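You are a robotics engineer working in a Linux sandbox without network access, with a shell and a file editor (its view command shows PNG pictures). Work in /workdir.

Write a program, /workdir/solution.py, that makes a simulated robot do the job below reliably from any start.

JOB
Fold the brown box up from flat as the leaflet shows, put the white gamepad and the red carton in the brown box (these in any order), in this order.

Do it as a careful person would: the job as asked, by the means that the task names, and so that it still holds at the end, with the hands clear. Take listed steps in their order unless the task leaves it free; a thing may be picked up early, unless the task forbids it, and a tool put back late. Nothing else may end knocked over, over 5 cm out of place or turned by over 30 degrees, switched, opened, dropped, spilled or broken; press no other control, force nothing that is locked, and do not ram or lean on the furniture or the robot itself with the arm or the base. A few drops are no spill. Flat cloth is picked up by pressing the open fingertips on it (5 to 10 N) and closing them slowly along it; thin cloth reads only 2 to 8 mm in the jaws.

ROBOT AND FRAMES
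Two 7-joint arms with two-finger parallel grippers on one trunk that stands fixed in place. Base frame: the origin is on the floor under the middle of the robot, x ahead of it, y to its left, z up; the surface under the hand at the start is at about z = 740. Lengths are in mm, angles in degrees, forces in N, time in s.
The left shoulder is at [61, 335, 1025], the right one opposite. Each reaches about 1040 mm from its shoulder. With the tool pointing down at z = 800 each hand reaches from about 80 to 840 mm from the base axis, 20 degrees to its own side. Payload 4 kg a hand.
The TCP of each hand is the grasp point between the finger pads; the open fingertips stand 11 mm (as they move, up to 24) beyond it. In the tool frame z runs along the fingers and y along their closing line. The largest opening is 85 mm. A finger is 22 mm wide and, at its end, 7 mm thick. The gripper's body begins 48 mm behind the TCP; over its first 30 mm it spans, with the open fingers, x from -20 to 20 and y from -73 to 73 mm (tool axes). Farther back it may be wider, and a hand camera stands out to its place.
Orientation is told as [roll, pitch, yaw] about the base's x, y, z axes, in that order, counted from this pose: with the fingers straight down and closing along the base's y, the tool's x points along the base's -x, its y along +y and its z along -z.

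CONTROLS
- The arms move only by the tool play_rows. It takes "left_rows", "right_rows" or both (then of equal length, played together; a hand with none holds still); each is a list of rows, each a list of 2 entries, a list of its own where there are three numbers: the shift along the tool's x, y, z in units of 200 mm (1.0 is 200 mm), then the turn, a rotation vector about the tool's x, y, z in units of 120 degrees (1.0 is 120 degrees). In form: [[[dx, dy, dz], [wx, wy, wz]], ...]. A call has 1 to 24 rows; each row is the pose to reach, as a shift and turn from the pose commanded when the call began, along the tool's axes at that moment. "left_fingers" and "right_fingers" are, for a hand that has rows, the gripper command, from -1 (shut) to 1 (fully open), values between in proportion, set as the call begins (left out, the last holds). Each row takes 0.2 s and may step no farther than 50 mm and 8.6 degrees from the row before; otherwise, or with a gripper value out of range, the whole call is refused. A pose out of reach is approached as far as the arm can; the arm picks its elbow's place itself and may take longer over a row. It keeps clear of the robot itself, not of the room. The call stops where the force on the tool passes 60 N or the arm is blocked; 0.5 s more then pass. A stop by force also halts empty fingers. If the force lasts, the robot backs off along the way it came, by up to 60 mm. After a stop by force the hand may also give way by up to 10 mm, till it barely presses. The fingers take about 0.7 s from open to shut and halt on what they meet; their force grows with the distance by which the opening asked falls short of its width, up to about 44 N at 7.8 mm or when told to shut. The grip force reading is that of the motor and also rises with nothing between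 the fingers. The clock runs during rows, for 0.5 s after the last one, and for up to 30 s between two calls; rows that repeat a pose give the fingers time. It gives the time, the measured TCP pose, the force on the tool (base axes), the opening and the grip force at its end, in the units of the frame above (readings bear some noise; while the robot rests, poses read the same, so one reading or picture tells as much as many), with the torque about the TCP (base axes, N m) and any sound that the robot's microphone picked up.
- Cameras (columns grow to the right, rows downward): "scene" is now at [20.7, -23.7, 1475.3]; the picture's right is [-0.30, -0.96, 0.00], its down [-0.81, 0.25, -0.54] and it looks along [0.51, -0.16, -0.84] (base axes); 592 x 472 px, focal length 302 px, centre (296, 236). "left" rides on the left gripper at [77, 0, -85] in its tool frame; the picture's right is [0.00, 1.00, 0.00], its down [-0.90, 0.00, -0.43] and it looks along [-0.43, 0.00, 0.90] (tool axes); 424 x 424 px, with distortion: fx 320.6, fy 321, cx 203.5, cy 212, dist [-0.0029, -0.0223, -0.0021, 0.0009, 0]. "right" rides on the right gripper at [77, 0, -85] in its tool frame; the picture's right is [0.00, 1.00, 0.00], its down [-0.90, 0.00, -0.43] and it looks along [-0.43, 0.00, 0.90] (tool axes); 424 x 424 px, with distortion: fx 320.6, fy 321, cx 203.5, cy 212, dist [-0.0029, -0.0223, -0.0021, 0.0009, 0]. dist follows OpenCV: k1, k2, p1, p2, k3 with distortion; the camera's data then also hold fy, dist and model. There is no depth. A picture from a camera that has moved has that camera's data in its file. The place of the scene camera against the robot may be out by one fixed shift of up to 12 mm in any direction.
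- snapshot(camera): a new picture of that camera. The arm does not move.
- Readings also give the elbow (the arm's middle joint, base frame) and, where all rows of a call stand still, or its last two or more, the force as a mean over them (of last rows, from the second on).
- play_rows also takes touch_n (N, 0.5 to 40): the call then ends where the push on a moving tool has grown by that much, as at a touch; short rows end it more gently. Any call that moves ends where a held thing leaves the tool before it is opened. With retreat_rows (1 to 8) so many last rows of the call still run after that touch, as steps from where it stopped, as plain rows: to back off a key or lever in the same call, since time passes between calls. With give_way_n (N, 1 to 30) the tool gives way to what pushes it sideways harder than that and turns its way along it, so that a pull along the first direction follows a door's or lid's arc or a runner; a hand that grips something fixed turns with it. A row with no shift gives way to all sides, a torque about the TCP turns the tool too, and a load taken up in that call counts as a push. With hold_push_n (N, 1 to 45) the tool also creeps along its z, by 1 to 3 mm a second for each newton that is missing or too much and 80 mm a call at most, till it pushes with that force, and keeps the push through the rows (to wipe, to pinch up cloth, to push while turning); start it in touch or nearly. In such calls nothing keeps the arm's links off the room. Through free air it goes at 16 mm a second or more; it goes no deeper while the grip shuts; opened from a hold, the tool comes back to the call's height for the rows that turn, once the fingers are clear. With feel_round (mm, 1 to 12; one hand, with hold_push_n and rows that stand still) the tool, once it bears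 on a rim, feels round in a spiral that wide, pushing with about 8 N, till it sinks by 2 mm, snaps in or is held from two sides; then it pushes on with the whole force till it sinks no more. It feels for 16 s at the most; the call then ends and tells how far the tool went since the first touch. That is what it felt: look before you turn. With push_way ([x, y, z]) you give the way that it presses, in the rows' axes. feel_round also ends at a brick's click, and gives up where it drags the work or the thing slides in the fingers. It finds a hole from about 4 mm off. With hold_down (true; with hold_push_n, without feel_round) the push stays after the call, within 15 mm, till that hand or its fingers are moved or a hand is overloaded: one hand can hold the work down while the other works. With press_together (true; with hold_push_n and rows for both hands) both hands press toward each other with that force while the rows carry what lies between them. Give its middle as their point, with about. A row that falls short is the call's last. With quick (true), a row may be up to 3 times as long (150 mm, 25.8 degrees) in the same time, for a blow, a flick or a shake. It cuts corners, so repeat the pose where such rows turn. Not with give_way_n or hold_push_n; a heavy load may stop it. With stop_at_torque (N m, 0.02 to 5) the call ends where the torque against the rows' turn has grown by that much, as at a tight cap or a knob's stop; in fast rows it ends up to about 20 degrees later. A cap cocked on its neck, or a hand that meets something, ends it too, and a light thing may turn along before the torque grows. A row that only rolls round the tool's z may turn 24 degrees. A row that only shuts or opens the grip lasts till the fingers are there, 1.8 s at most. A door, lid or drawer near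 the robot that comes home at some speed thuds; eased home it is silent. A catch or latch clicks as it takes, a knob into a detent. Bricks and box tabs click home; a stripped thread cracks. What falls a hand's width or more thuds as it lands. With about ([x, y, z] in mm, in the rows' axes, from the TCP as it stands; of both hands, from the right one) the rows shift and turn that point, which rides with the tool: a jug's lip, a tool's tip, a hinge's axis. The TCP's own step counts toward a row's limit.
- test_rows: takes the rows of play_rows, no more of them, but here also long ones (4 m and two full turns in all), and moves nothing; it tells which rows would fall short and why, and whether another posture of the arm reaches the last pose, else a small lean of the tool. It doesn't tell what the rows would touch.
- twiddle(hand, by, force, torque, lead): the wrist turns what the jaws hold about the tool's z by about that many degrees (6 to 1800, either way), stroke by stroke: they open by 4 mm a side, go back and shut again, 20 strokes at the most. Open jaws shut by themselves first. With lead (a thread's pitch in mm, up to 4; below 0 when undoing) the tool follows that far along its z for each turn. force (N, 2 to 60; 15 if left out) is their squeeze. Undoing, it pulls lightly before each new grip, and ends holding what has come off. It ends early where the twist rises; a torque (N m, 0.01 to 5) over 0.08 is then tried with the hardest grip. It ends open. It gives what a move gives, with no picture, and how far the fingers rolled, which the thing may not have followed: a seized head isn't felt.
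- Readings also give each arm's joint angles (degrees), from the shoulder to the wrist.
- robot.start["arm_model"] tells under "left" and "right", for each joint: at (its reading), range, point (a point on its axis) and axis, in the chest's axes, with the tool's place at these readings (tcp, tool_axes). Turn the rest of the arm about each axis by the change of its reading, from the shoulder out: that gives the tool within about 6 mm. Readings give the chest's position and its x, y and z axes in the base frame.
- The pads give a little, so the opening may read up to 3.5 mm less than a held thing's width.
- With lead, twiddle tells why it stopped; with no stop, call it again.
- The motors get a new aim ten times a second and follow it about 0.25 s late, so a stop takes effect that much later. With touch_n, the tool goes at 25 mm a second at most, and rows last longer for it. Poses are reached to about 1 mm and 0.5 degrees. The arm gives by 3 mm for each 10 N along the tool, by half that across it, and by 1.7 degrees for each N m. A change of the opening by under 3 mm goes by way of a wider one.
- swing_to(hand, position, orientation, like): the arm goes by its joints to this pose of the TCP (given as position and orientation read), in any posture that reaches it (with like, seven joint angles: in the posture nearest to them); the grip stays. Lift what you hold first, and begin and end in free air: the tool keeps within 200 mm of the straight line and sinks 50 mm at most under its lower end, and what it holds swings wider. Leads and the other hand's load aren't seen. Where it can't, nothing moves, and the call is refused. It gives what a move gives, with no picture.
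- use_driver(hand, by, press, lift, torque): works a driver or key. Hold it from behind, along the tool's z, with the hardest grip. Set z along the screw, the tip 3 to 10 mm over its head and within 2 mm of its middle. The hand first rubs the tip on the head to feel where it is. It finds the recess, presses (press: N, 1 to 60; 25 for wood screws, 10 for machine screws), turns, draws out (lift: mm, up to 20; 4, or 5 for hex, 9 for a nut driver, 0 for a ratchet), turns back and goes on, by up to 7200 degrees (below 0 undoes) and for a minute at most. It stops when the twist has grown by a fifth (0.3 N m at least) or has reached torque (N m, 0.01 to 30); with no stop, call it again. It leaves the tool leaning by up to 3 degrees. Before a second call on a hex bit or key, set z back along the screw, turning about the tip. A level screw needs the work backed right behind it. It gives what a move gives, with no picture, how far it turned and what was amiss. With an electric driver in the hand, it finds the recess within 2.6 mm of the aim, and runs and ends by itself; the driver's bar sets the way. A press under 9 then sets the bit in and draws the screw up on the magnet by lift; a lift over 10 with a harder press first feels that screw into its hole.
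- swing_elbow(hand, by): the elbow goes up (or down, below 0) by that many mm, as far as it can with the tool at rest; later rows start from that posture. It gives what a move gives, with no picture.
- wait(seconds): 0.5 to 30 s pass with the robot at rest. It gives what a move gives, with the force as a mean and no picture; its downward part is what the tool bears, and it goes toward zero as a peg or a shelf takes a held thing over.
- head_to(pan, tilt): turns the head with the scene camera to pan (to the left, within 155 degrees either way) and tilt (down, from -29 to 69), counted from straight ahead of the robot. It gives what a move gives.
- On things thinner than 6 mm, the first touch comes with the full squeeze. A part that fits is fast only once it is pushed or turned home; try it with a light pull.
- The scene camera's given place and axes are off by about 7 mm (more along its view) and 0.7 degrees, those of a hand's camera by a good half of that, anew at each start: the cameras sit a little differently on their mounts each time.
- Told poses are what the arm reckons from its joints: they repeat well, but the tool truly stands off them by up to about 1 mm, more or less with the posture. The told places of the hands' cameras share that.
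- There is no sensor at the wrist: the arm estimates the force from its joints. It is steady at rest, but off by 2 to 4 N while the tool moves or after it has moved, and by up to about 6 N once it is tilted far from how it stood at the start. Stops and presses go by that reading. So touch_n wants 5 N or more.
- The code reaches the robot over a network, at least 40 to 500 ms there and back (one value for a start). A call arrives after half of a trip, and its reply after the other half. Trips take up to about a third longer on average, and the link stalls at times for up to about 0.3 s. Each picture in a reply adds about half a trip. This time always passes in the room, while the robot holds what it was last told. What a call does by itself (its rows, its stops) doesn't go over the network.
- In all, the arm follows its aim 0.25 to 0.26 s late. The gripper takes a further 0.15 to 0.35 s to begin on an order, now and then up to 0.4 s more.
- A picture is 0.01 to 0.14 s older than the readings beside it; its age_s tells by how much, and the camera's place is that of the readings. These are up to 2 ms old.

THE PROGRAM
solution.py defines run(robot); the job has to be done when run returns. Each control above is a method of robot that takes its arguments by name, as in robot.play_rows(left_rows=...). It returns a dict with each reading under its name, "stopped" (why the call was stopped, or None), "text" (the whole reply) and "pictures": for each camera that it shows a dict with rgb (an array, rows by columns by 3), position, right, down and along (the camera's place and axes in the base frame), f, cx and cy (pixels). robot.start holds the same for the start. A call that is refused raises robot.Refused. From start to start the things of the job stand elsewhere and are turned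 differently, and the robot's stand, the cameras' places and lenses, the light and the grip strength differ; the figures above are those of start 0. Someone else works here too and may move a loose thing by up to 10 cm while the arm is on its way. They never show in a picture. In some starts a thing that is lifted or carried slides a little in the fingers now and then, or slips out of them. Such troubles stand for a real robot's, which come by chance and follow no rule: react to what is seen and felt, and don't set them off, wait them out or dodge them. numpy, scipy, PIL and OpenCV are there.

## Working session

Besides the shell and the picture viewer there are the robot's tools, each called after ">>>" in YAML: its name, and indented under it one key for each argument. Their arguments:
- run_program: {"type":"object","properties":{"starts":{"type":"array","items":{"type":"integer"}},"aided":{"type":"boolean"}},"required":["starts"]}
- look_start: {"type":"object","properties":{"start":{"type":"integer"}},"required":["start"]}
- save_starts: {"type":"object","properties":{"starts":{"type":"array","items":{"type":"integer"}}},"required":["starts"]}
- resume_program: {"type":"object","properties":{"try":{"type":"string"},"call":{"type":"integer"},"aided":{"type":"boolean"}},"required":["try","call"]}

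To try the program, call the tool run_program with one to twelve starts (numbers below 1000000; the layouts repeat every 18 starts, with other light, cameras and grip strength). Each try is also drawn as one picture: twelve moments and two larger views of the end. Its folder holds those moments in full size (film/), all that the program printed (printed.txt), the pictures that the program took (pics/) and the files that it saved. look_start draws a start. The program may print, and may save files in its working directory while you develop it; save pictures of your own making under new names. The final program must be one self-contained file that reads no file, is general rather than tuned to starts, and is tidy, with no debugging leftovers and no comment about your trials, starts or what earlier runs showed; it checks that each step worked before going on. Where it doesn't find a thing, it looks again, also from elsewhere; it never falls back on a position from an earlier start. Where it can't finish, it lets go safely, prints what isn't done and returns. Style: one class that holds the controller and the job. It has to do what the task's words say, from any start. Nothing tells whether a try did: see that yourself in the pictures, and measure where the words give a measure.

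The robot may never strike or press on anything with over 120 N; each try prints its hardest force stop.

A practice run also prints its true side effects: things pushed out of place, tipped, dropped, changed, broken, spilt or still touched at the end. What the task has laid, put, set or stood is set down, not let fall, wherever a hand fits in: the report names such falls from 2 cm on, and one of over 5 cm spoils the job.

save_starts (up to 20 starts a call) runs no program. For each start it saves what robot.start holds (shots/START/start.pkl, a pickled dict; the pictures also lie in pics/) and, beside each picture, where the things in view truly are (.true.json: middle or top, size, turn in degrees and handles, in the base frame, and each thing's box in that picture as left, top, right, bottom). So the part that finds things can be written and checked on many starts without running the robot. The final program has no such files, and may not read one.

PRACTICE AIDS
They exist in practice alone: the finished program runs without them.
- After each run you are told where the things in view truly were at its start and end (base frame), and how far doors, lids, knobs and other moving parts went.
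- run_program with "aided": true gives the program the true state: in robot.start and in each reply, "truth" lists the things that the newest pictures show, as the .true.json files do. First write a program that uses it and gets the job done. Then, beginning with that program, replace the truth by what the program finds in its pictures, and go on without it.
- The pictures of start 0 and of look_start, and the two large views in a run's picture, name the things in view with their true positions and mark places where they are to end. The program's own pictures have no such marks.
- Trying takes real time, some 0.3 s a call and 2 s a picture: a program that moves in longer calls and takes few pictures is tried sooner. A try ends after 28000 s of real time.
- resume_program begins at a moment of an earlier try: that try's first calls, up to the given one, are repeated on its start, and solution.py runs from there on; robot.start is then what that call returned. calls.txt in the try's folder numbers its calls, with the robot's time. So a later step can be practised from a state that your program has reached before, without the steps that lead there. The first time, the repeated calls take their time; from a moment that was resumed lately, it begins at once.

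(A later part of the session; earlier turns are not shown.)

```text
truly, at the start (base frame, mm): brown box middle [513.0, -55.0, 741.0], turned -94.0 degrees; white gamepad middle [534.0, -390.0, 752.0], turned -77.0 degrees; brown box inside top [517.0, -55.0, 743.0], turned -94.0 degrees; red carton middle [372.0, -284.0, 755.0], turned 61.0 degrees; brown box right inner wall middle [498.0, -263.0, 741.0], turned to 0.0 degrees (shut 90.0, open 0.0); brown box right wall top middle [500.0, -229.0, 741.0], turned to 0.0 degrees (shut 90.0, open 0.0); brown box left front ear middle [427.0, 87.0, 741.0], turned to 0.0 degrees (shut 90.0, open 0.0); brown box left outer wall middle [524.0, 85.0, 741.0], turned to 0.0 degrees (shut 90.0, open 0.0); brown box right outer wall middle [503.0, -194.0, 741.0], turned to 0.0 degrees (shut 90.0, open 0.0); brown box left wall top middle [526.0, 120.0, 741.0], turned to 0.0 degrees (shut 90.0, open 0.0); brown box left inner wall middle [529.0, 154.0, 741.0], turned to 0.0 degrees (shut 90.0, open 0.0); brown box front wall middle [415.0, -47.0, 741.0], turned to 0.0 degrees (shut 90.0, open 0.0); brown box right front ear middle [407.0, -182.0, 741.0], turned to 0.0 degrees (shut 90.0, open 0.0); brown box right back ear middle [600.0, -196.0, 741.0], turned to 0.0 degrees (shut 90.0, open 0.0); brown box left back ear middle [620.0, 73.0, 741.0], turned to 0.0 degrees (shut 90.0, open 0.0); brown box back wall middle [611.0, -62.0, 741.0], turned to 0.0 degrees (shut 90.0, open 0.0)
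truly, at the end (base frame, mm): brown box middle [524.0, -58.0, 741.0], turned -99.0 degrees; white gamepad middle [526.0, -36.0, 755.0], turned -99.0 degrees; brown box inside top [528.0, -59.0, 743.0], turned -99.0 degrees; red carton middle [511.0, -129.0, 758.0], turned -9.0 degrees; swab tube middle [405.0, 354.0, 780.0], turned -90.0 degrees; brown box right wall top middle [507.0, -162.0, 804.0], turned to 93.3 degrees (shut 90.0, open 0.0); red tube cap middle [405.0, 291.0, 750.0], turned 90.0 degrees; blue spray cap middle [405.0, 417.0, 753.0], turned 90.0 degrees; brown box right outer wall middle [507.0, -165.0, 773.0], turned to 89.5 degrees (shut 90.0, open 0.0); brown box right inner wall middle [508.0, -158.0, 773.0], turned to 86.0 degrees (shut 90.0, open 0.0); dusting brush middle [405.0, 480.0, 777.0], turned -90.0 degrees; black tray middle [570.0, 425.0, 754.0], turned -90.0 degrees; pocket spray middle [405.0, 543.0, 783.0], turned -90.0 degrees; brown box left wall top middle [541.0, 46.0, 804.0], turned to 92.4 degrees (shut 90.0, open 0.0); brown box front wall middle [457.0, -47.0, 773.0], turned to 86.4 degrees (shut 90.0, open 0.0); brown box left outer wall middle [542.0, 49.0, 773.0], turned to 89.5 degrees (shut 90.0, open 0.0)
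truly, parts that move: brown box right inner wall turns from 90 (shut) to 0 (open) degrees: 0 at the start, -0.1 to 110 on the way, 86 at the end; brown box right wall top turns from 90 (shut) to 0 (open) degrees: 0 at the start, -0.1 to 99.4 on the way, 93.3 at the end; brown box left front ear turns from 90 (shut) to 0 (open) degrees: 0 at the start, -21.7 to 160 on the way, 89.6 at the end; brown box left outer wall turns from 90 (shut) to 0 (open) degrees: 0 at the start, 0 to 90.5 on the way, 89.5 at the end; brown box right outer wall turns from 90 (shut) to 0 (open) degrees: 0 at the start, 0 to 90.5 on the way, 89.5 at the end; brown box left wall top turns from 90 (shut) to 0 (open) degrees: 0 at the start, -0.1 to 99 on the way, 92.4 at the end; brown box left inner wall turns from 90 (shut) to 0 (open) degrees: 0 at the start, -1.6 to 111.2 on the way, 86.9 at the end; brown box front wall turns from 90 (shut) to 0 (open) degrees: 0 at the start, 0 to 144.2 on the way, 86.4 at the end
True ['white gamepad', 'red carton']

start 62: the program ran to its end; ended at 232 s after 103 calls; force stops 3, the hardest at 60 N; side effects: none; picture: runs/031_start62/film.png
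truly, at the start (base frame, mm): brown box middle [415.0, 8.0, 741.0], turned -83.0 degrees; white gamepad middle [442.0, -353.0, 752.0], turned -59.0 degrees; brown box inside top [418.0, 9.0, 743.0], turned -83.0 degrees; red carton middle [545.0, -376.0, 755.0], turned -76.0 degrees; brown box front wall middle [317.0, -3.0, 741.0], turned to 0.0 degrees (shut 90.0, open 0.0); brown box back wall middle [512.0, 20.0, 741.0], turned to 0.0 degrees (shut 90.0, open 0.0); brown box right outer wall middle [431.0, -131.0, 741.0], turned to 0.0 degrees (shut 90.0, open 0.0); brown box right front ear middle [335.0, -137.0, 741.0], turned to 0.0 degrees (shut 90.0, open 0.0); brown box left outer wall middle [398.0, 147.0, 741.0], turned to 0.0 degrees (shut 90.0, open 0.0); brown box left front ear middle [302.0, 131.0, 741.0], turned to 0.0 degrees (shut 90.0, open 0.0); brown box right wall top middle [436.0, -165.0, 741.0], turned to 0.0 degrees (shut 90.0, open 0.0); brown box left wall top middle [393.0, 182.0, 741.0], turned to 0.0 degrees (shut 90.0, open 0.0); brown box right back ear middle [527.0, -114.0, 741.0], turned to 0.0 degrees (shut 90.0, open 0.0); brown box left back ear middle [494.0, 154.0, 741.0], turned to 0.0 degrees (shut 90.0, open 0.0); brown box right inner wall middle [440.0, -199.0, 741.0], turned to 0.0 degrees (shut 90.0, open 0.0); brown box left inner wall middle [389.0, 216.0, 741.0], turned to 0.0 degrees (shut 90.0, open 0.0)
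truly, at the end (base frame, mm): brown box middle [471.0, 11.0, 741.0], turned -94.0 degrees; white gamepad middle [442.0, -353.0, 752.0], turned -59.0 degrees; brown box inside top [475.0, 11.0, 743.0], turned -94.0 degrees; red carton middle [545.0, -376.0, 755.0], turned -76.0 degrees; swab tube middle [305.0, 354.0, 780.0], turned -90.0 degrees; black tray middle [470.0, 425.0, 754.0], turned -90.0 degrees; brown box left inner wall middle [484.0, 220.0, 742.0], turned to -0.1 degrees (shut 90.0, open 0.0); red tube cap middle [305.0, 291.0, 750.0], turned 90.0 degrees; brown box right inner wall middle [458.0, -197.0, 742.0], turned to -0.1 degrees (shut 90.0, open 0.0); brown box left wall top middle [482.0, 186.0, 742.0], turned to -0.1 degrees (shut 90.0, open 0.0); blue spray cap middle [305.0, 417.0, 753.0], turned 90.0 degrees; brown box right wall top middle [461.0, -163.0, 742.0], turned to -0.1 degrees (shut 90.0, open 0.0); brown box left front ear middle [383.0, 152.0, 744.0], turned to 0.4 degrees (shut 90.0, open 0.0); brown box left outer wall middle [480.0, 151.0, 742.0], turned to 0.2 degrees (shut 90.0, open 0.0); dusting brush middle [305.0, 480.0, 777.0], turned -90.0 degrees; brown box right outer wall middle [463.0, -128.0, 742.0], turned to 0.5 degrees (shut 90.0, open 0.0)
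truly, parts that move: brown box front wall turns from 90 (shut) to 0 (open) degrees: 0 at the start, 0 to 5.4 on the way, 4.6 at the end; brown box back wall turns from 90 (shut) to 0 (open) degrees: 0 at the start, 0 to 0.6 on the way, 0.6 at the end; brown box right outer wall turns from 90 (shut) to 0 (open) degrees: 0 at the start, 0 to 0.6 on the way, 0.5 at the end; brown box right front ear turns from 90 (shut) to 0 (open) degrees: 0 at the start, 0 to 1.1 on the way, 1.1 at the end; brown box left outer wall turns from 90 (shut) to 0 (open) degrees: 0 at the start, 0 to 0.8 on the way, 0.2 at the end; brown box left front ear turns from 90 (shut) to 0 (open) degrees: 0 at the start, 0 to 0.5 on the way, 0.4 at the end; brown box right wall top turns from 90 (shut) to 0 (open) degrees: 0 at the start, -0.1 to 0 on the way, -0.1 at the end; brown box left wall top turns from 90 (shut) to 0 (open) degrees: 0 at the start, -0.1 to 0 on the way, -0.1 at the end
False []

start 68: the program ran to its end; ended at 212 s after 95 calls; force stops 2, the hardest at 60 N; side effects: none; picture: runs/031_start68/film.png
truly, at the start (base frame, mm): brown box middle [576.0, 47.0, 741.0], turned 71.0 degrees; white gamepad middle [655.0, -265.0, 752.0], turned 9.0 degrees; brown box inside top [572.0, 49.0, 743.0], turned 71.0 degrees; red carton middle [656.0, -377.0, 755.0], turned 15.0 degrees; brown box left inner wall middle [508.0, -151.0, 741.0], turned to 0.0 degrees (shut 90.0, open 0.0); brown box left wall top middle [520.0, -118.0, 741.0], turned to 0.0 degrees (shut 90.0, open 0.0); brown box left outer wall middle [531.0, -85.0, 741.0], turned to 0.0 degrees (shut 90.0, open 0.0); brown box back wall middle [483.0, 79.0, 741.0], turned to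 0.0 degrees (shut 90.0, open 0.0); brown box left front ear middle [624.0, -111.0, 741.0], turned to 0.0 degrees (shut 90.0, open 0.0); brown box left back ear middle [441.0, -49.0, 741.0], turned to 0.0 degrees (shut 90.0, open 0.0); brown box right back ear middle [528.0, 206.0, 741.0], turned to 0.0 degrees (shut 90.0, open 0.0); brown box right outer wall middle [621.0, 180.0, 741.0], turned to 0.0 degrees (shut 90.0, open 0.0); red tube cap middle [505.0, 291.0, 750.0], turned 90.0 degrees; brown box front wall middle [669.0, 16.0, 741.0], turned to 0.0 degrees (shut 90.0, open 0.0); brown box right wall top middle [632.0, 213.0, 741.0], turned to 0.0 degrees (shut 90.0, open 0.0); swab tube middle [505.0, 354.0, 780.0], turned -90.0 degrees
truly, at the end (base frame, mm): brown box middle [646.0, 23.0, 741.0], turned 66.0 degrees; white gamepad middle [655.0, -265.0, 752.0], turned 9.0 degrees; brown box inside top [642.0, 24.0, 743.0], turned 66.0 degrees; red carton middle [656.0, -377.0, 755.0], turned 15.0 degrees; swab tube middle [505.0, 354.0, 780.0], turned -90.0 degrees; red tube cap middle [505.0, 291.0, 750.0], turned 90.0 degrees; blue spray cap middle [505.0, 417.0, 753.0], turned 90.0 degrees; dusting brush middle [505.0, 480.0, 777.0], turned -90.0 degrees; brown box left inner wall middle [559.0, -168.0, 742.0], turned to -0.0 degrees (shut 90.0, open 0.0); pocket spray middle [505.0, 543.0, 783.0], turned -90.0 degrees; brown box right back ear middle [613.0, 185.0, 745.0], turned to 0.3 degrees (shut 90.0, open 0.0); brown box left wall top middle [573.0, -137.0, 742.0], turned to -0.0 degrees (shut 90.0, open 0.0); black tray middle [670.0, 425.0, 754.0], turned -90.0 degrees; brown box left outer wall middle [588.0, -105.0, 742.0], turned to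 0.0 degrees (shut 90.0, open 0.0); brown box left back ear middle [502.0, -60.0, 745.0], turned to 0.2 degrees (shut 90.0, open 0.0); brown box back wall middle [556.0, 63.0, 745.0], turned to 6.3 degrees (shut 90.0, open 0.0)
truly, parts that move: brown box left inner wall turns from 90 (shut) to 0 (open) degrees: 0 at the start, -0.1 to 0 on the way, -0 at the end; brown box left wall top turns from 90 (shut) to 0 (open) degrees: 0 at the start, -0.1 to 0 on the way, -0 at the end; brown box left outer wall turns from 90 (shut) to 0 (open) degrees: 0 at the start, 0 to 0.6 on the way, 0 at the end; brown box back wall turns from 90 (shut) to 0 (open) degrees: 0 at the start, 0 to 6.6 on the way, 6.3 at the end; brown box left front ear turns from 90 (shut) to 0 (open) degrees: 0 at the start, 0 to 0.4 on the way, 0.4 at the end; brown box left back ear turns from 90 (shut) to 0 (open) degrees: 0 at the start, 0 to 0.2 on the way, 0.2 at the end; brown box right back ear turns from 90 (shut) to 0 (open) degrees: 0 at the start, 0 to 0.4 on the way, 0.3 at the end; brown box right outer wall turns from 90 (shut) to 0 (open) degrees: 0 at the start, 0 to 0.7 on the way, 0 at the end
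False []

start 71: the program ran to its end; ended at 501 s after 206 calls; force stops 2, the hardest at 60 N; side effects: none; picture: runs/031_start71/film.png
truly, at the start (base frame, mm): brown box middle [460.0, -36.0, 741.0], turned 101.0 degrees; white gamepad middle [474.0, -370.0, 752.0], turned -162.0 degrees; brown box inside top [456.0, -36.0, 743.0], turned 101.0 degrees; red carton middle [639.0, -196.0, 755.0], turned -37.0 degrees; brown box right front ear middle [529.0, 116.0, 741.0], turned to 0.0 degrees (shut 90.0, open 0.0); brown box right outer wall middle [433.0, 102.0, 741.0], turned to 0.0 degrees (shut 90.0, open 0.0); brown box front wall middle [556.0, -16.0, 741.0], turned to 0.0 degrees (shut 90.0, open 0.0); brown box right wall top middle [426.0, 136.0, 741.0], turned to 0.0 degrees (shut 90.0, open 0.0); brown box right inner wall middle [419.0, 170.0, 741.0], turned to 0.0 degrees (shut 90.0, open 0.0); brown box right back ear middle [339.0, 78.0, 741.0], turned to 0.0 degrees (shut 90.0, open 0.0); brown box back wall middle [364.0, -55.0, 741.0], turned to 0.0 degrees (shut 90.0, open 0.0); red tube cap middle [405.0, 291.0, 750.0], turned 90.0 degrees; brown box left inner wall middle [501.0, -241.0, 741.0], turned to 0.0 degrees (shut 90.0, open 0.0); brown box left front ear middle [581.0, -149.0, 741.0], turned to 0.0 degrees (shut 90.0, open 0.0); brown box left wall top middle [494.0, -207.0, 741.0], turned to 0.0 degrees (shut 90.0, open 0.0); brown box left outer wall middle [488.0, -173.0, 741.0], turned to 0.0 degrees (shut 90.0, open 0.0)
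truly, at the end (base frame, mm): brown box middle [471.0, -33.0, 741.0], turned 109.0 degrees; white gamepad middle [474.0, -370.0, 752.0], turned -162.0 degrees; brown box inside top [467.0, -34.0, 743.0], turned 109.0 degrees; red carton middle [660.0, -207.0, 757.0], turned -52.0 degrees; swab tube middle [405.0, 354.0, 780.0], turned -90.0 degrees; red tube cap middle [405.0, 291.0, 750.0], turned 90.0 degrees; blue spray cap middle [405.0, 417.0, 753.0], turned 90.0 degrees; brown box left inner wall middle [538.0, -229.0, 758.0], turned to 0.2 degrees (shut 90.0, open 0.0); brown box left back ear middle [468.0, -144.0, 774.0], turned to 90.7 degrees (shut 90.0, open 0.0); dusting brush middle [405.0, 480.0, 777.0], turned -90.0 degrees; brown box left wall top middle [527.0, -197.0, 752.0], turned to 0.8 degrees (shut 90.0, open 0.0); black tray middle [570.0, 425.0, 754.0], turned -90.0 degrees; brown box right inner wall middle [404.0, 165.0, 742.0], turned to -0.0 degrees (shut 90.0, open 0.0); brown box left outer wall middle [516.0, -165.0, 746.0], turned to 8.9 degrees (shut 90.0, open 0.0); brown box left front ear middle [541.0, -119.0, 774.0], turned to 90.5 degrees (shut 90.0, open 0.0); brown box right wall top middle [415.0, 133.0, 742.0], turned to -0.0 degrees (shut 90.0, open 0.0)
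truly, parts that move: brown box right front ear turns from 90 (shut) to 0 (open) degrees: 0 at the start, -23.3 to 158.4 on the way, 89.9 at the end; brown box right outer wall turns from 90 (shut) to 0 (open) degrees: 0 at the start, 0 to 0.8 on the way, 0.3 at the end; brown box front wall turns from 90 (shut) to 0 (open) degrees: 0 at the start, 0 to 144.8 on the way, 86 at the end; brown box right wall top turns from 90 (shut) to 0 (open) degrees: 0 at the start, -0.1 to 0.1 on the way, -0 at the end; brown box right inner wall turns from 90 (shut) to 0 (open) degrees: 0 at the start, -0.1 to 0.1 on the way, -0 at the end; brown box right back ear turns from 90 (shut) to 0 (open) degrees: 0 at the start, -21.7 to 160 on the way, 91.3 at the end; brown box back wall turns from 90 (shut) to 0 (open) degrees: 0 at the start, 0 to 144.2 on the way, 85.7 at the end; brown box left inner wall turns from 90 (shut) to 0 (open) degrees: 0 at the start, -0.1 to 0.9 on the way, 0.2 at the end
False []

start 45: the program ran to its end; ended at 294 s after 108 calls; force stops 0; side effects: none; picture: runs/031_start45/film.png
truly, at the start (base frame, mm): brown box middle [637.0, -93.0, 741.0], turned 108.0 degrees; white gamepad middle [572.0, -384.0, 752.0], turned -7.0 degrees; brown box inside top [633.0, -94.0, 743.0], turned 108.0 degrees; red carton middle [711.0, -428.0, 755.0], turned -27.0 degrees; brown box right back ear middle [504.0, 6.0, 741.0], turned to 0.0 degrees (shut 90.0, open 0.0); brown box left back ear middle [585.0, -251.0, 741.0], turned to 0.0 degrees (shut 90.0, open 0.0); brown box right inner wall middle [574.0, 106.0, 741.0], turned to 0.0 degrees (shut 90.0, open 0.0); brown box right wall top middle [585.0, 74.0, 741.0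], turned to 0.0 degrees (shut 90.0, open 0.0); brown box right outer wall middle [595.0, 40.0, 741.0], turned to 0.0 degrees (shut 90.0, open 0.0); brown box back wall middle [544.0, -123.0, 741.0], turned to 0.0 degrees (shut 90.0, open 0.0); red tube cap middle [505.0, 241.0, 750.0], turned 90.0 degrees; brown box left inner wall middle [700.0, -293.0, 741.0], turned to 0.0 degrees (shut 90.0, open 0.0); brown box left wall top middle [690.0, -260.0, 741.0], turned to 0.0 degrees (shut 90.0, open 0.0); brown box left outer wall middle [679.0, -227.0, 741.0], turned to 0.0 degrees (shut 90.0, open 0.0); swab tube middle [505.0, 304.0, 780.0], turned -90.0 degrees; brown box right front ear middle [689.0, 64.0, 741.0], turned to 0.0 degrees (shut 90.0, open 0.0)
truly, at the end (base frame, mm): brown box middle [685.0, -84.0, 741.0], turned 116.0 degrees; white gamepad middle [572.0, -384.0, 752.0], turned -7.0 degrees; brown box inside top [681.0, -86.0, 743.0], turned 116.0 degrees; red carton middle [711.0, -428.0, 755.0], turned -27.0 degrees; swab tube middle [505.0, 304.0, 780.0], turned -90.0 degrees; blue spray cap middle [505.0, 367.0, 753.0], turned 90.0 degrees; dusting brush middle [505.0, 430.0, 777.0], turned -90.0 degrees; red tube cap middle [505.0, 241.0, 750.0], turned 90.0 degrees; pocket spray middle [505.0, 493.0, 783.0], turned -90.0 degrees; brown box left back ear middle [657.0, -247.0, 750.0], turned to 0.1 degrees (shut 90.0, open 0.0); black tray middle [670.0, 375.0, 754.0], turned -90.0 degrees; brown box back wall middle [597.0, -126.0, 751.0], turned to 16.9 degrees (shut 90.0, open 0.0); brown box right inner wall middle [595.0, 105.0, 743.0], turned to -0.2 degrees (shut 90.0, open 0.0); brown box right wall top middle [609.0, 74.0, 742.0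], turned to -0.2 degrees (shut 90.0, open 0.0); brown box right back ear middle [540.0, -4.0, 750.0], turned to 0.0 degrees (shut 90.0, open 0.0); brown box left outer wall middle [745.0, -210.0, 742.0], turned to 0.2 degrees (shut 90.0, open 0.0)
truly, parts that move: brown box right back ear turns from 90 (shut) to 0 (open) degrees: 0 at the start, 0 to 0.1 on the way, 0 at the end; brown box left back ear turns from 90 (shut) to 0 (open) degrees: 0 at the start, 0 to 0.2 on the way, 0.1 at the end; brown box right inner wall turns from 90 (shut) to 0 (open) degrees: 0 at the start, -0.2 to 0 on the way, -0.2 at the end; brown box right wall top turns from 90 (shut) to 0 (open) degrees: 0 at the start, -0.2 to 0 on the way, -0.2 at the end; brown box right outer wall turns from 90 (shut) to 0 (open) degrees: 0 at the start, 0 to 0.7 on the way, 0.7 at the end; brown box back wall turns from 90 (shut) to 0 (open) degrees: 0 at the start, 0 to 17.7 on the way, 16.9 at the end; brown box left inner wall turns from 90 (shut) to 0 (open) degrees: 0 at the start, -0.1 to 0 on the way, -0.1 at the end; brown box left wall top turns from 90 (shut) to 0 (open) degrees: 0 at the start, -0.1 to 0 on the way, -0.1 at the end
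False []

start 51: the program ran to its end; ended at 241 s after 107 calls; force stops 2, the hardest at 60 N; side effects: none; picture: runs/031_start51/film.png
truly, at the start (base frame, mm): brown box middle [576.0, -56.0, 741.0], turned -129.0 degrees; white gamepad middle [632.0, -408.0, 752.0], turned -125.0 degrees; brown box inside top [579.0, -58.0, 743.0], turned -129.0 degrees; red carton middle [702.0, -245.0, 755.0], turned 85.0 degrees; brown box left front ear middle [586.0, 110.0, 741.0], turned to 0.0 degrees (shut 90.0, open 0.0); brown box front wall middle [500.0, 6.0, 741.0], turned to 0.0 degrees (shut 90.0, open 0.0); brown box left outer wall middle [664.0, 53.0, 741.0], turned to 0.0 degrees (shut 90.0, open 0.0); brown box left wall top middle [686.0, 80.0, 741.0], turned to 0.0 degrees (shut 90.0, open 0.0); red tube cap middle [455.0, 241.0, 750.0], turned 90.0 degrees; brown box left inner wall middle [708.0, 107.0, 741.0], turned to 0.0 degrees (shut 90.0, open 0.0); swab tube middle [455.0, 304.0, 780.0], turned -90.0 degrees; brown box right inner wall middle [444.0, -218.0, 741.0], turned to 0.0 degrees (shut 90.0, open 0.0); brown box right front ear middle [416.0, -99.0, 741.0], turned to 0.0 degrees (shut 90.0, open 0.0); brown box left back ear middle [736.0, -12.0, 741.0], turned to 0.0 degrees (shut 90.0, open 0.0); brown box right back ear middle [566.0, -221.0, 741.0], turned to 0.0 degrees (shut 90.0, open 0.0); brown box back wall middle [652.0, -117.0, 741.0], turned to 0.0 degrees (shut 90.0, open 0.0)
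truly, at the end (base frame, mm): brown box middle [639.0, -101.0, 741.0], turned -133.0 degrees; white gamepad middle [632.0, -408.0, 752.0], turned -125.0 degrees; brown box inside top [642.0, -103.0, 743.0], turned -133.0 degrees; red carton middle [712.0, -255.0, 755.0], turned 72.0 degrees; swab tube middle [455.0, 304.0, 780.0], turned -90.0 degrees; blue spray cap middle [455.0, 367.0, 753.0], turned 90.0 degrees; dusting brush middle [455.0, 430.0, 777.0], turned -90.0 degrees; red tube cap middle [455.0, 241.0, 750.0], turned 90.0 degrees; brown box right inner wall middle [498.0, -255.0, 742.0], turned to -0.1 degrees (shut 90.0, open 0.0); brown box right wall top middle [521.0, -229.0, 742.0], turned to -0.1 degrees (shut 90.0, open 0.0); pocket spray middle [455.0, 493.0, 783.0], turned -90.0 degrees; brown box right outer wall middle [545.0, -204.0, 742.0], turned to 0.1 degrees (shut 90.0, open 0.0); black tray middle [620.0, 375.0, 754.0], turned -90.0 degrees; brown box right front ear middle [477.0, -135.0, 746.0], turned to 0.3 degrees (shut 90.0, open 0.0); brown box right back ear middle [619.0, -265.0, 742.0], turned to 0.5 degrees (shut 90.0, open 0.0); brown box front wall middle [567.0, -34.0, 746.0], turned to 8.4 degrees (shut 90.0, open 0.0)
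truly, parts that move: brown box left front ear turns from 90 (shut) to 0 (open) degrees: 0 at the start, 0 to 0.2 on the way, 0.1 at the end; brown box front wall turns from 90 (shut) to 0 (open) degrees: 0 at the start, 0 to 8.4 on the way, 8.4 at the end; brown box left outer wall turns from 90 (shut) to 0 (open) degrees: 0 at the start, 0 to 0.6 on the way, 0.1 at the end; brown box left wall top turns from 90 (shut) to 0 (open) degrees: 0 at the start, -0.2 to 0 on the way, -0.1 at the end; brown box left inner wall turns from 90 (shut) to 0 (open) degrees: 0 at the start, -0.2 to 0 on the way, -0.1 at the end; brown box right inner wall turns from 90 (shut) to 0 (open) degrees: 0 at the start, -0.1 to 0 on the way, -0.1 at the end; brown box right front ear turns from 90 (shut) to 0 (open) degrees: 0 at the start, 0 to 0.4 on the way, 0.3 at the end; brown box left back ear turns from 90 (shut) to 0 (open) degrees: 0 at the start, 0 to 0.5 on the way, 0.1 at the end
False []

start 47: the program ran to its end; ended at 627 s after 213 calls; force stops 1, the hardest at 60 N; side effects: none; picture: runs/031_start47/film.png
truly, at the start (base frame, mm): brown box middle [614.0, -88.0, 741.0], turned -100.0 degrees; white gamepad middle [493.0, -480.0, 752.0], turned 165.0 degrees; brown box inside top [618.0, -89.0, 743.0], turned -100.0 degrees; red carton middle [623.0, -443.0, 755.0], turned -127.0 degrees; pocket spray middle [455.0, 443.0, 783.0], turned -90.0 degrees; dusting brush middle [455.0, 380.0, 777.0], turned -90.0 degrees; brown box right inner wall middle [576.0, -294.0, 741.0], turned to 0.0 degrees (shut 90.0, open 0.0); brown box right wall top middle [582.0, -260.0, 741.0], turned to 0.0 degrees (shut 90.0, open 0.0); blue spray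 cap middle [455.0, 317.0, 753.0], turned 90.0 degrees; brown box right front ear middle [495.0, -203.0, 741.0], turned to 0.0 degrees (shut 90.0, open 0.0); brown box right outer wall middle [589.0, -226.0, 741.0], turned to 0.0 degrees (shut 90.0, open 0.0); swab tube middle [455.0, 254.0, 780.0], turned -90.0 degrees; black tray middle [620.0, 325.0, 754.0], turned -90.0 degrees; brown box right back ear middle [685.0, -238.0, 741.0], turned to 0.0 degrees (shut 90.0, open 0.0)
truly, at the end (base frame, mm): brown box middle [641.0, -97.0, 741.0], turned -98.0 degrees; white gamepad middle [493.0, -480.0, 752.0], turned 165.0 degrees; brown box inside top [645.0, -97.0, 743.0], turned -98.0 degrees; red carton middle [623.0, -443.0, 755.0], turned -127.0 degrees; swab tube middle [455.0, 254.0, 780.0], turned -90.0 degrees; dusting brush middle [455.0, 380.0, 777.0], turned -90.0 degrees; blue spray cap middle [455.0, 317.0, 753.0], turned 90.0 degrees; pocket spray middle [455.0, 443.0, 783.0], turned -90.0 degrees; red tube cap middle [455.0, 191.0, 750.0], turned 90.0 degrees; brown box right front ear middle [587.0, -194.0, 775.0], turned to 91.4 degrees (shut 90.0, open 0.0); black tray middle [620.0, 325.0, 754.0], turned -90.0 degrees; brown box right inner wall middle [611.0, -304.0, 742.0], turned to -0.0 degrees (shut 90.0, open 0.0); brown box right wall top middle [616.0, -270.0, 742.0], turned to -0.1 degrees (shut 90.0, open 0.0); brown box right outer wall middle [621.0, -235.0, 742.0], turned to 0.3 degrees (shut 90.0, open 0.0); brown box right back ear middle [666.0, -206.0, 775.0], turned to 90.7 degrees (shut 90.0, open 0.0); brown box front wall middle [572.0, -87.0, 773.0], turned to 84.2 degrees (shut 90.0, open 0.0)
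truly, parts that move: brown box right inner wall turns from 90 (shut) to 0 (open) degrees: 0 at the start, -0.1 to 0.1 on the way, -0 at the end; brown box right wall top turns from 90 (shut) to 0 (open) degrees: 0 at the start, -0.1 to 0.1 on the way, -0.1 at the end; brown box right front ear turns from 90 (shut) to 0 (open) degrees: 0 at the start, -14.6 to 159.1 on the way, 91.4 at the end; brown box right outer wall turns from 90 (shut) to 0 (open) degrees: 0 at the start, 0 to 0.7 on the way, 0.3 at the end; brown box right back ear turns from 90 (shut) to 0 (open) degrees: 0 at the start, -16.3 to 158.2 on the way, 90.7 at the end; brown box left front ear turns from 90 (shut) to 0 (open) degrees: 0 at the start, -14.6 to 158.4 on the way, 91.3 at the end; brown box left inner wall turns from 90 (shut) to 0 (open) degrees: 0 at the start, -0.4 to 0.8 on the way, 0.8 at the end; brown box left wall top turns from 90 (shut) to 0 (open) degrees: 0 at the start, -0.7 to 0.8 on the way, 0.8 at the end
False []

start 40: the program ran to its end; ended at 527 s after 214 calls; force stops 0; side effects: none; picture: runs/031_start40/film.png
truly, at the start (base frame, mm): brown box middle [626.0, 16.0, 741.0], turned 81.0 degrees; white gamepad middle [725.0, -367.0, 752.0], turned 55.0 degrees; brown box inside top [622.0, 17.0, 743.0], turned 81.0 degrees; red carton middle [562.0, -405.0, 755.0], turned -145.0 degrees; brown box back wall middle [529.0, 31.0, 741.0], turned to 0.0 degrees (shut 90.0, open 0.0); brown box right back ear middle [551.0, 164.0, 741.0], turned to 0.0 degrees (shut 90.0, open 0.0); brown box right outer wall middle [647.0, 155.0, 741.0], turned to 0.0 degrees (shut 90.0, open 0.0); brown box left back ear middle [509.0, -102.0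, 741.0], turned to 0.0 degrees (shut 90.0, open 0.0); brown box right wall top middle [652.0, 189.0, 741.0], turned to 0.0 degrees (shut 90.0, open 0.0); red tube cap middle [605.0, 291.0, 750.0], turned 90.0 degrees; brown box right inner wall middle [658.0, 223.0, 741.0], turned to 0.0 degrees (shut 90.0, open 0.0); brown box left inner wall middle [594.0, -190.0, 741.0], turned to 0.0 degrees (shut 90.0, open 0.0); swab tube middle [605.0, 354.0, 780.0], turned -90.0 degrees; brown box left wall top middle [599.0, -156.0, 741.0], turned to 0.0 degrees (shut 90.0, open 0.0); brown box left outer wall middle [604.0, -122.0, 741.0], turned to 0.0 degrees (shut 90.0, open 0.0); brown box front wall middle [723.0, 1.0, 741.0], turned to 0.0 degrees (shut 90.0, open 0.0)
truly, at the end (base frame, mm): brown box middle [651.0, 16.0, 741.0], turned 83.0 degrees; white gamepad middle [725.0, -367.0, 752.0], turned 55.0 degrees; brown box inside top [647.0, 17.0, 743.0], turned 83.0 degrees; red carton middle [562.0, -405.0, 755.0], turned -145.0 degrees; swab tube middle [605.0, 354.0, 780.0], turned -90.0 degrees; red tube cap middle [605.0, 291.0, 750.0], turned 90.0 degrees; blue spray cap middle [605.0, 417.0, 753.0], turned 90.0 degrees; dusting brush middle [605.0, 480.0, 777.0], turned -90.0 degrees; brown box left inner wall middle [624.0, -191.0, 742.0], turned to -0.0 degrees (shut 90.0, open 0.0); brown box right back ear middle [625.0, 125.0, 774.0], turned to 90.7 degrees (shut 90.0, open 0.0); brown box right inner wall middle [678.0, 222.0, 762.0], turned to 0.8 degrees (shut 90.0, open 0.0); brown box left back ear middle [598.0, -82.0, 774.0], turned to 90.6 degrees (shut 90.0, open 0.0); brown box left wall top middle [628.0, -157.0, 742.0], turned to -0.1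 degrees (shut 90.0, open 0.0); pocket spray middle [605.0, 543.0, 783.0], turned -90.0 degrees; brown box right wall top middle [674.0, 188.0, 755.0], turned to 0.8 degrees (shut 90.0, open 0.0); brown box left outer wall middle [633.0, -123.0, 742.0], turned to 0.1 degrees (shut 90.0, open 0.0)
truly, parts that move: brown box back wall turns from 90 (shut) to 0 (open) degrees: 0 at the start, 0 to 142.8 on the way, 84.7 at the end; brown box right back ear turns from 90 (shut) to 0 (open) degrees: 0 at the start, -17.8 to 159.2 on the way, 90.7 at the end; brown box right outer wall turns from 90 (shut) to 0 (open) degrees: 0 at the start, 0 to 14.9 on the way, 11.3 at the end; brown box left back ear turns from 90 (shut) to 0 (open) degrees: 0 at the start, -17.8 to 159.2 on the way, 90.6 at the end; brown box right wall top turns from 90 (shut) to 0 (open) degrees: 0 at the start, -0.9 to 0.9 on the way, 0.8 at the end; brown box right inner wall turns from 90 (shut) to 0 (open) degrees: 0 at the start, -1 to 1.1 on the way, 0.8 at the end; brown box left inner wall turns from 90 (shut) to 0 (open) degrees: 0 at the start, -0.1 to 0.1 on the way, -0 at the end; brown box left wall top turns from 90 (shut) to 0 (open) degrees: 0 at the start, -0.1 to 0.1 on the way, -0.1 at the end
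False []

start 41: the program ran to its end; ended at 230 s after 105 calls; force stops 2, the hardest at 60 N; side effects: none; picture: runs/031_start41/film.png
truly, at the start (base frame, mm): brown box middle [398.0, -155.0, 741.0], turned 75.0 degrees; white gamepad middle [537.0, -368.0, 752.0], turned -12.0 degrees; brown box inside top [394.0, -154.0, 743.0], turned 75.0 degrees; red carton middle [562.0, -180.0, 755.0], turned -9.0 degrees; brown box right back ear middle [339.0, -1.0, 741.0], turned to 0.0 degrees (shut 90.0, open 0.0); brown box right outer wall middle [434.0, -20.0, 741.0], turned to 0.0 degrees (shut 90.0, open 0.0); brown box right wall top middle [442.0, 14.0, 741.0], turned to 0.0 degrees (shut 90.0, open 0.0); brown box right inner wall middle [451.0, 47.0, 741.0], turned to 0.0 degrees (shut 90.0, open 0.0); brown box back wall middle [303.0, -131.0, 741.0], turned to 0.0 degrees (shut 90.0, open 0.0); brown box right front ear middle [526.0, -50.0, 741.0], turned to 0.0 degrees (shut 90.0, open 0.0); brown box left wall top middle [354.0, -325.0, 741.0], turned to 0.0 degrees (shut 90.0, open 0.0); brown box left inner wall middle [345.0, -358.0, 741.0], turned to 0.0 degrees (shut 90.0, open 0.0); brown box left outer wall middle [363.0, -291.0, 741.0], turned to 0.0 degrees (shut 90.0, open 0.0); brown box left back ear middle [270.0, -261.0, 741.0], turned to 0.0 degrees (shut 90.0, open 0.0); brown box front wall middle [493.0, -180.0, 741.0], turned to 0.0 degrees (shut 90.0, open 0.0); brown box left front ear middle [458.0, -310.0, 741.0], turned to 0.0 degrees (shut 90.0, open 0.0)
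truly, at the end (base frame, mm): brown box middle [454.0, -181.0, 741.0], turned 67.0 degrees; white gamepad middle [558.0, -390.0, 752.0], turned 3.0 degrees; brown box inside top [451.0, -180.0, 743.0], turned 67.0 degrees; red carton middle [616.0, -211.0, 755.0], turned -23.0 degrees; swab tube middle [305.0, 354.0, 780.0], turned -90.0 degrees; black tray middle [470.0, 425.0, 754.0], turned -90.0 degrees; brown box left outer wall middle [400.0, -310.0, 742.0], turned to 0.1 degrees (shut 90.0, open 0.0); brown box left front ear middle [491.0, -343.0, 742.0], turned to 0.4 degrees (shut 90.0, open 0.0); brown box left wall top middle [386.0, -342.0, 742.0], turned to -0.1 degrees (shut 90.0, open 0.0); brown box left inner wall middle [373.0, -374.0, 742.0], turned to -0.1 degrees (shut 90.0, open 0.0); red tube cap middle [305.0, 291.0, 750.0], turned 90.0 degrees; brown box left back ear middle [313.0, -268.0, 747.0], turned to 0.5 degrees (shut 90.0, open 0.0); brown box front wall middle [545.0, -220.0, 742.0], turned to 1.2 degrees (shut 90.0, open 0.0); blue spray cap middle [305.0, 417.0, 753.0], turned 90.0 degrees; dusting brush middle [305.0, 480.0, 777.0], turned -90.0 degrees; brown box back wall middle [364.0, -143.0, 747.0], turned to 9.5 degrees (shut 90.0, open 0.0)
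truly, parts that move: brown box right back ear turns from 90 (shut) to 0 (open) degrees: 0 at the start, 0 to 0.3 on the way, 0.2 at the end; brown box right outer wall turns from 90 (shut) to 0 (open) degrees: 0 at the start, 0 to 0.6 on the way, 0 at the end; brown box right wall top turns from 90 (shut) to 0 (open) degrees: 0 at the start, -0.1 to 0 on the way, -0 at the end; brown box right inner wall turns from 90 (shut) to 0 (open) degrees: 0 at the start, -0.1 to 0 on the way, -0 at the end; brown box back wall turns from 90 (shut) to 0 (open) degrees: 0 at the start, 0 to 11.4 on the way, 9.5 at the end; brown box right front ear turns from 90 (shut) to 0 (open) degrees: 0 at the start, 0 to 0.4 on the way, 0.4 at the end; brown box left wall top turns from 90 (shut) to 0 (open) degrees: 0 at the start, -0.1 to 0 on the way, -0.1 at the end; brown box left inner wall turns from 90 (shut) to 0 (open) degrees: 0 at the start, -0.1 to 0 on the way, -0.1 at the end
False []
```

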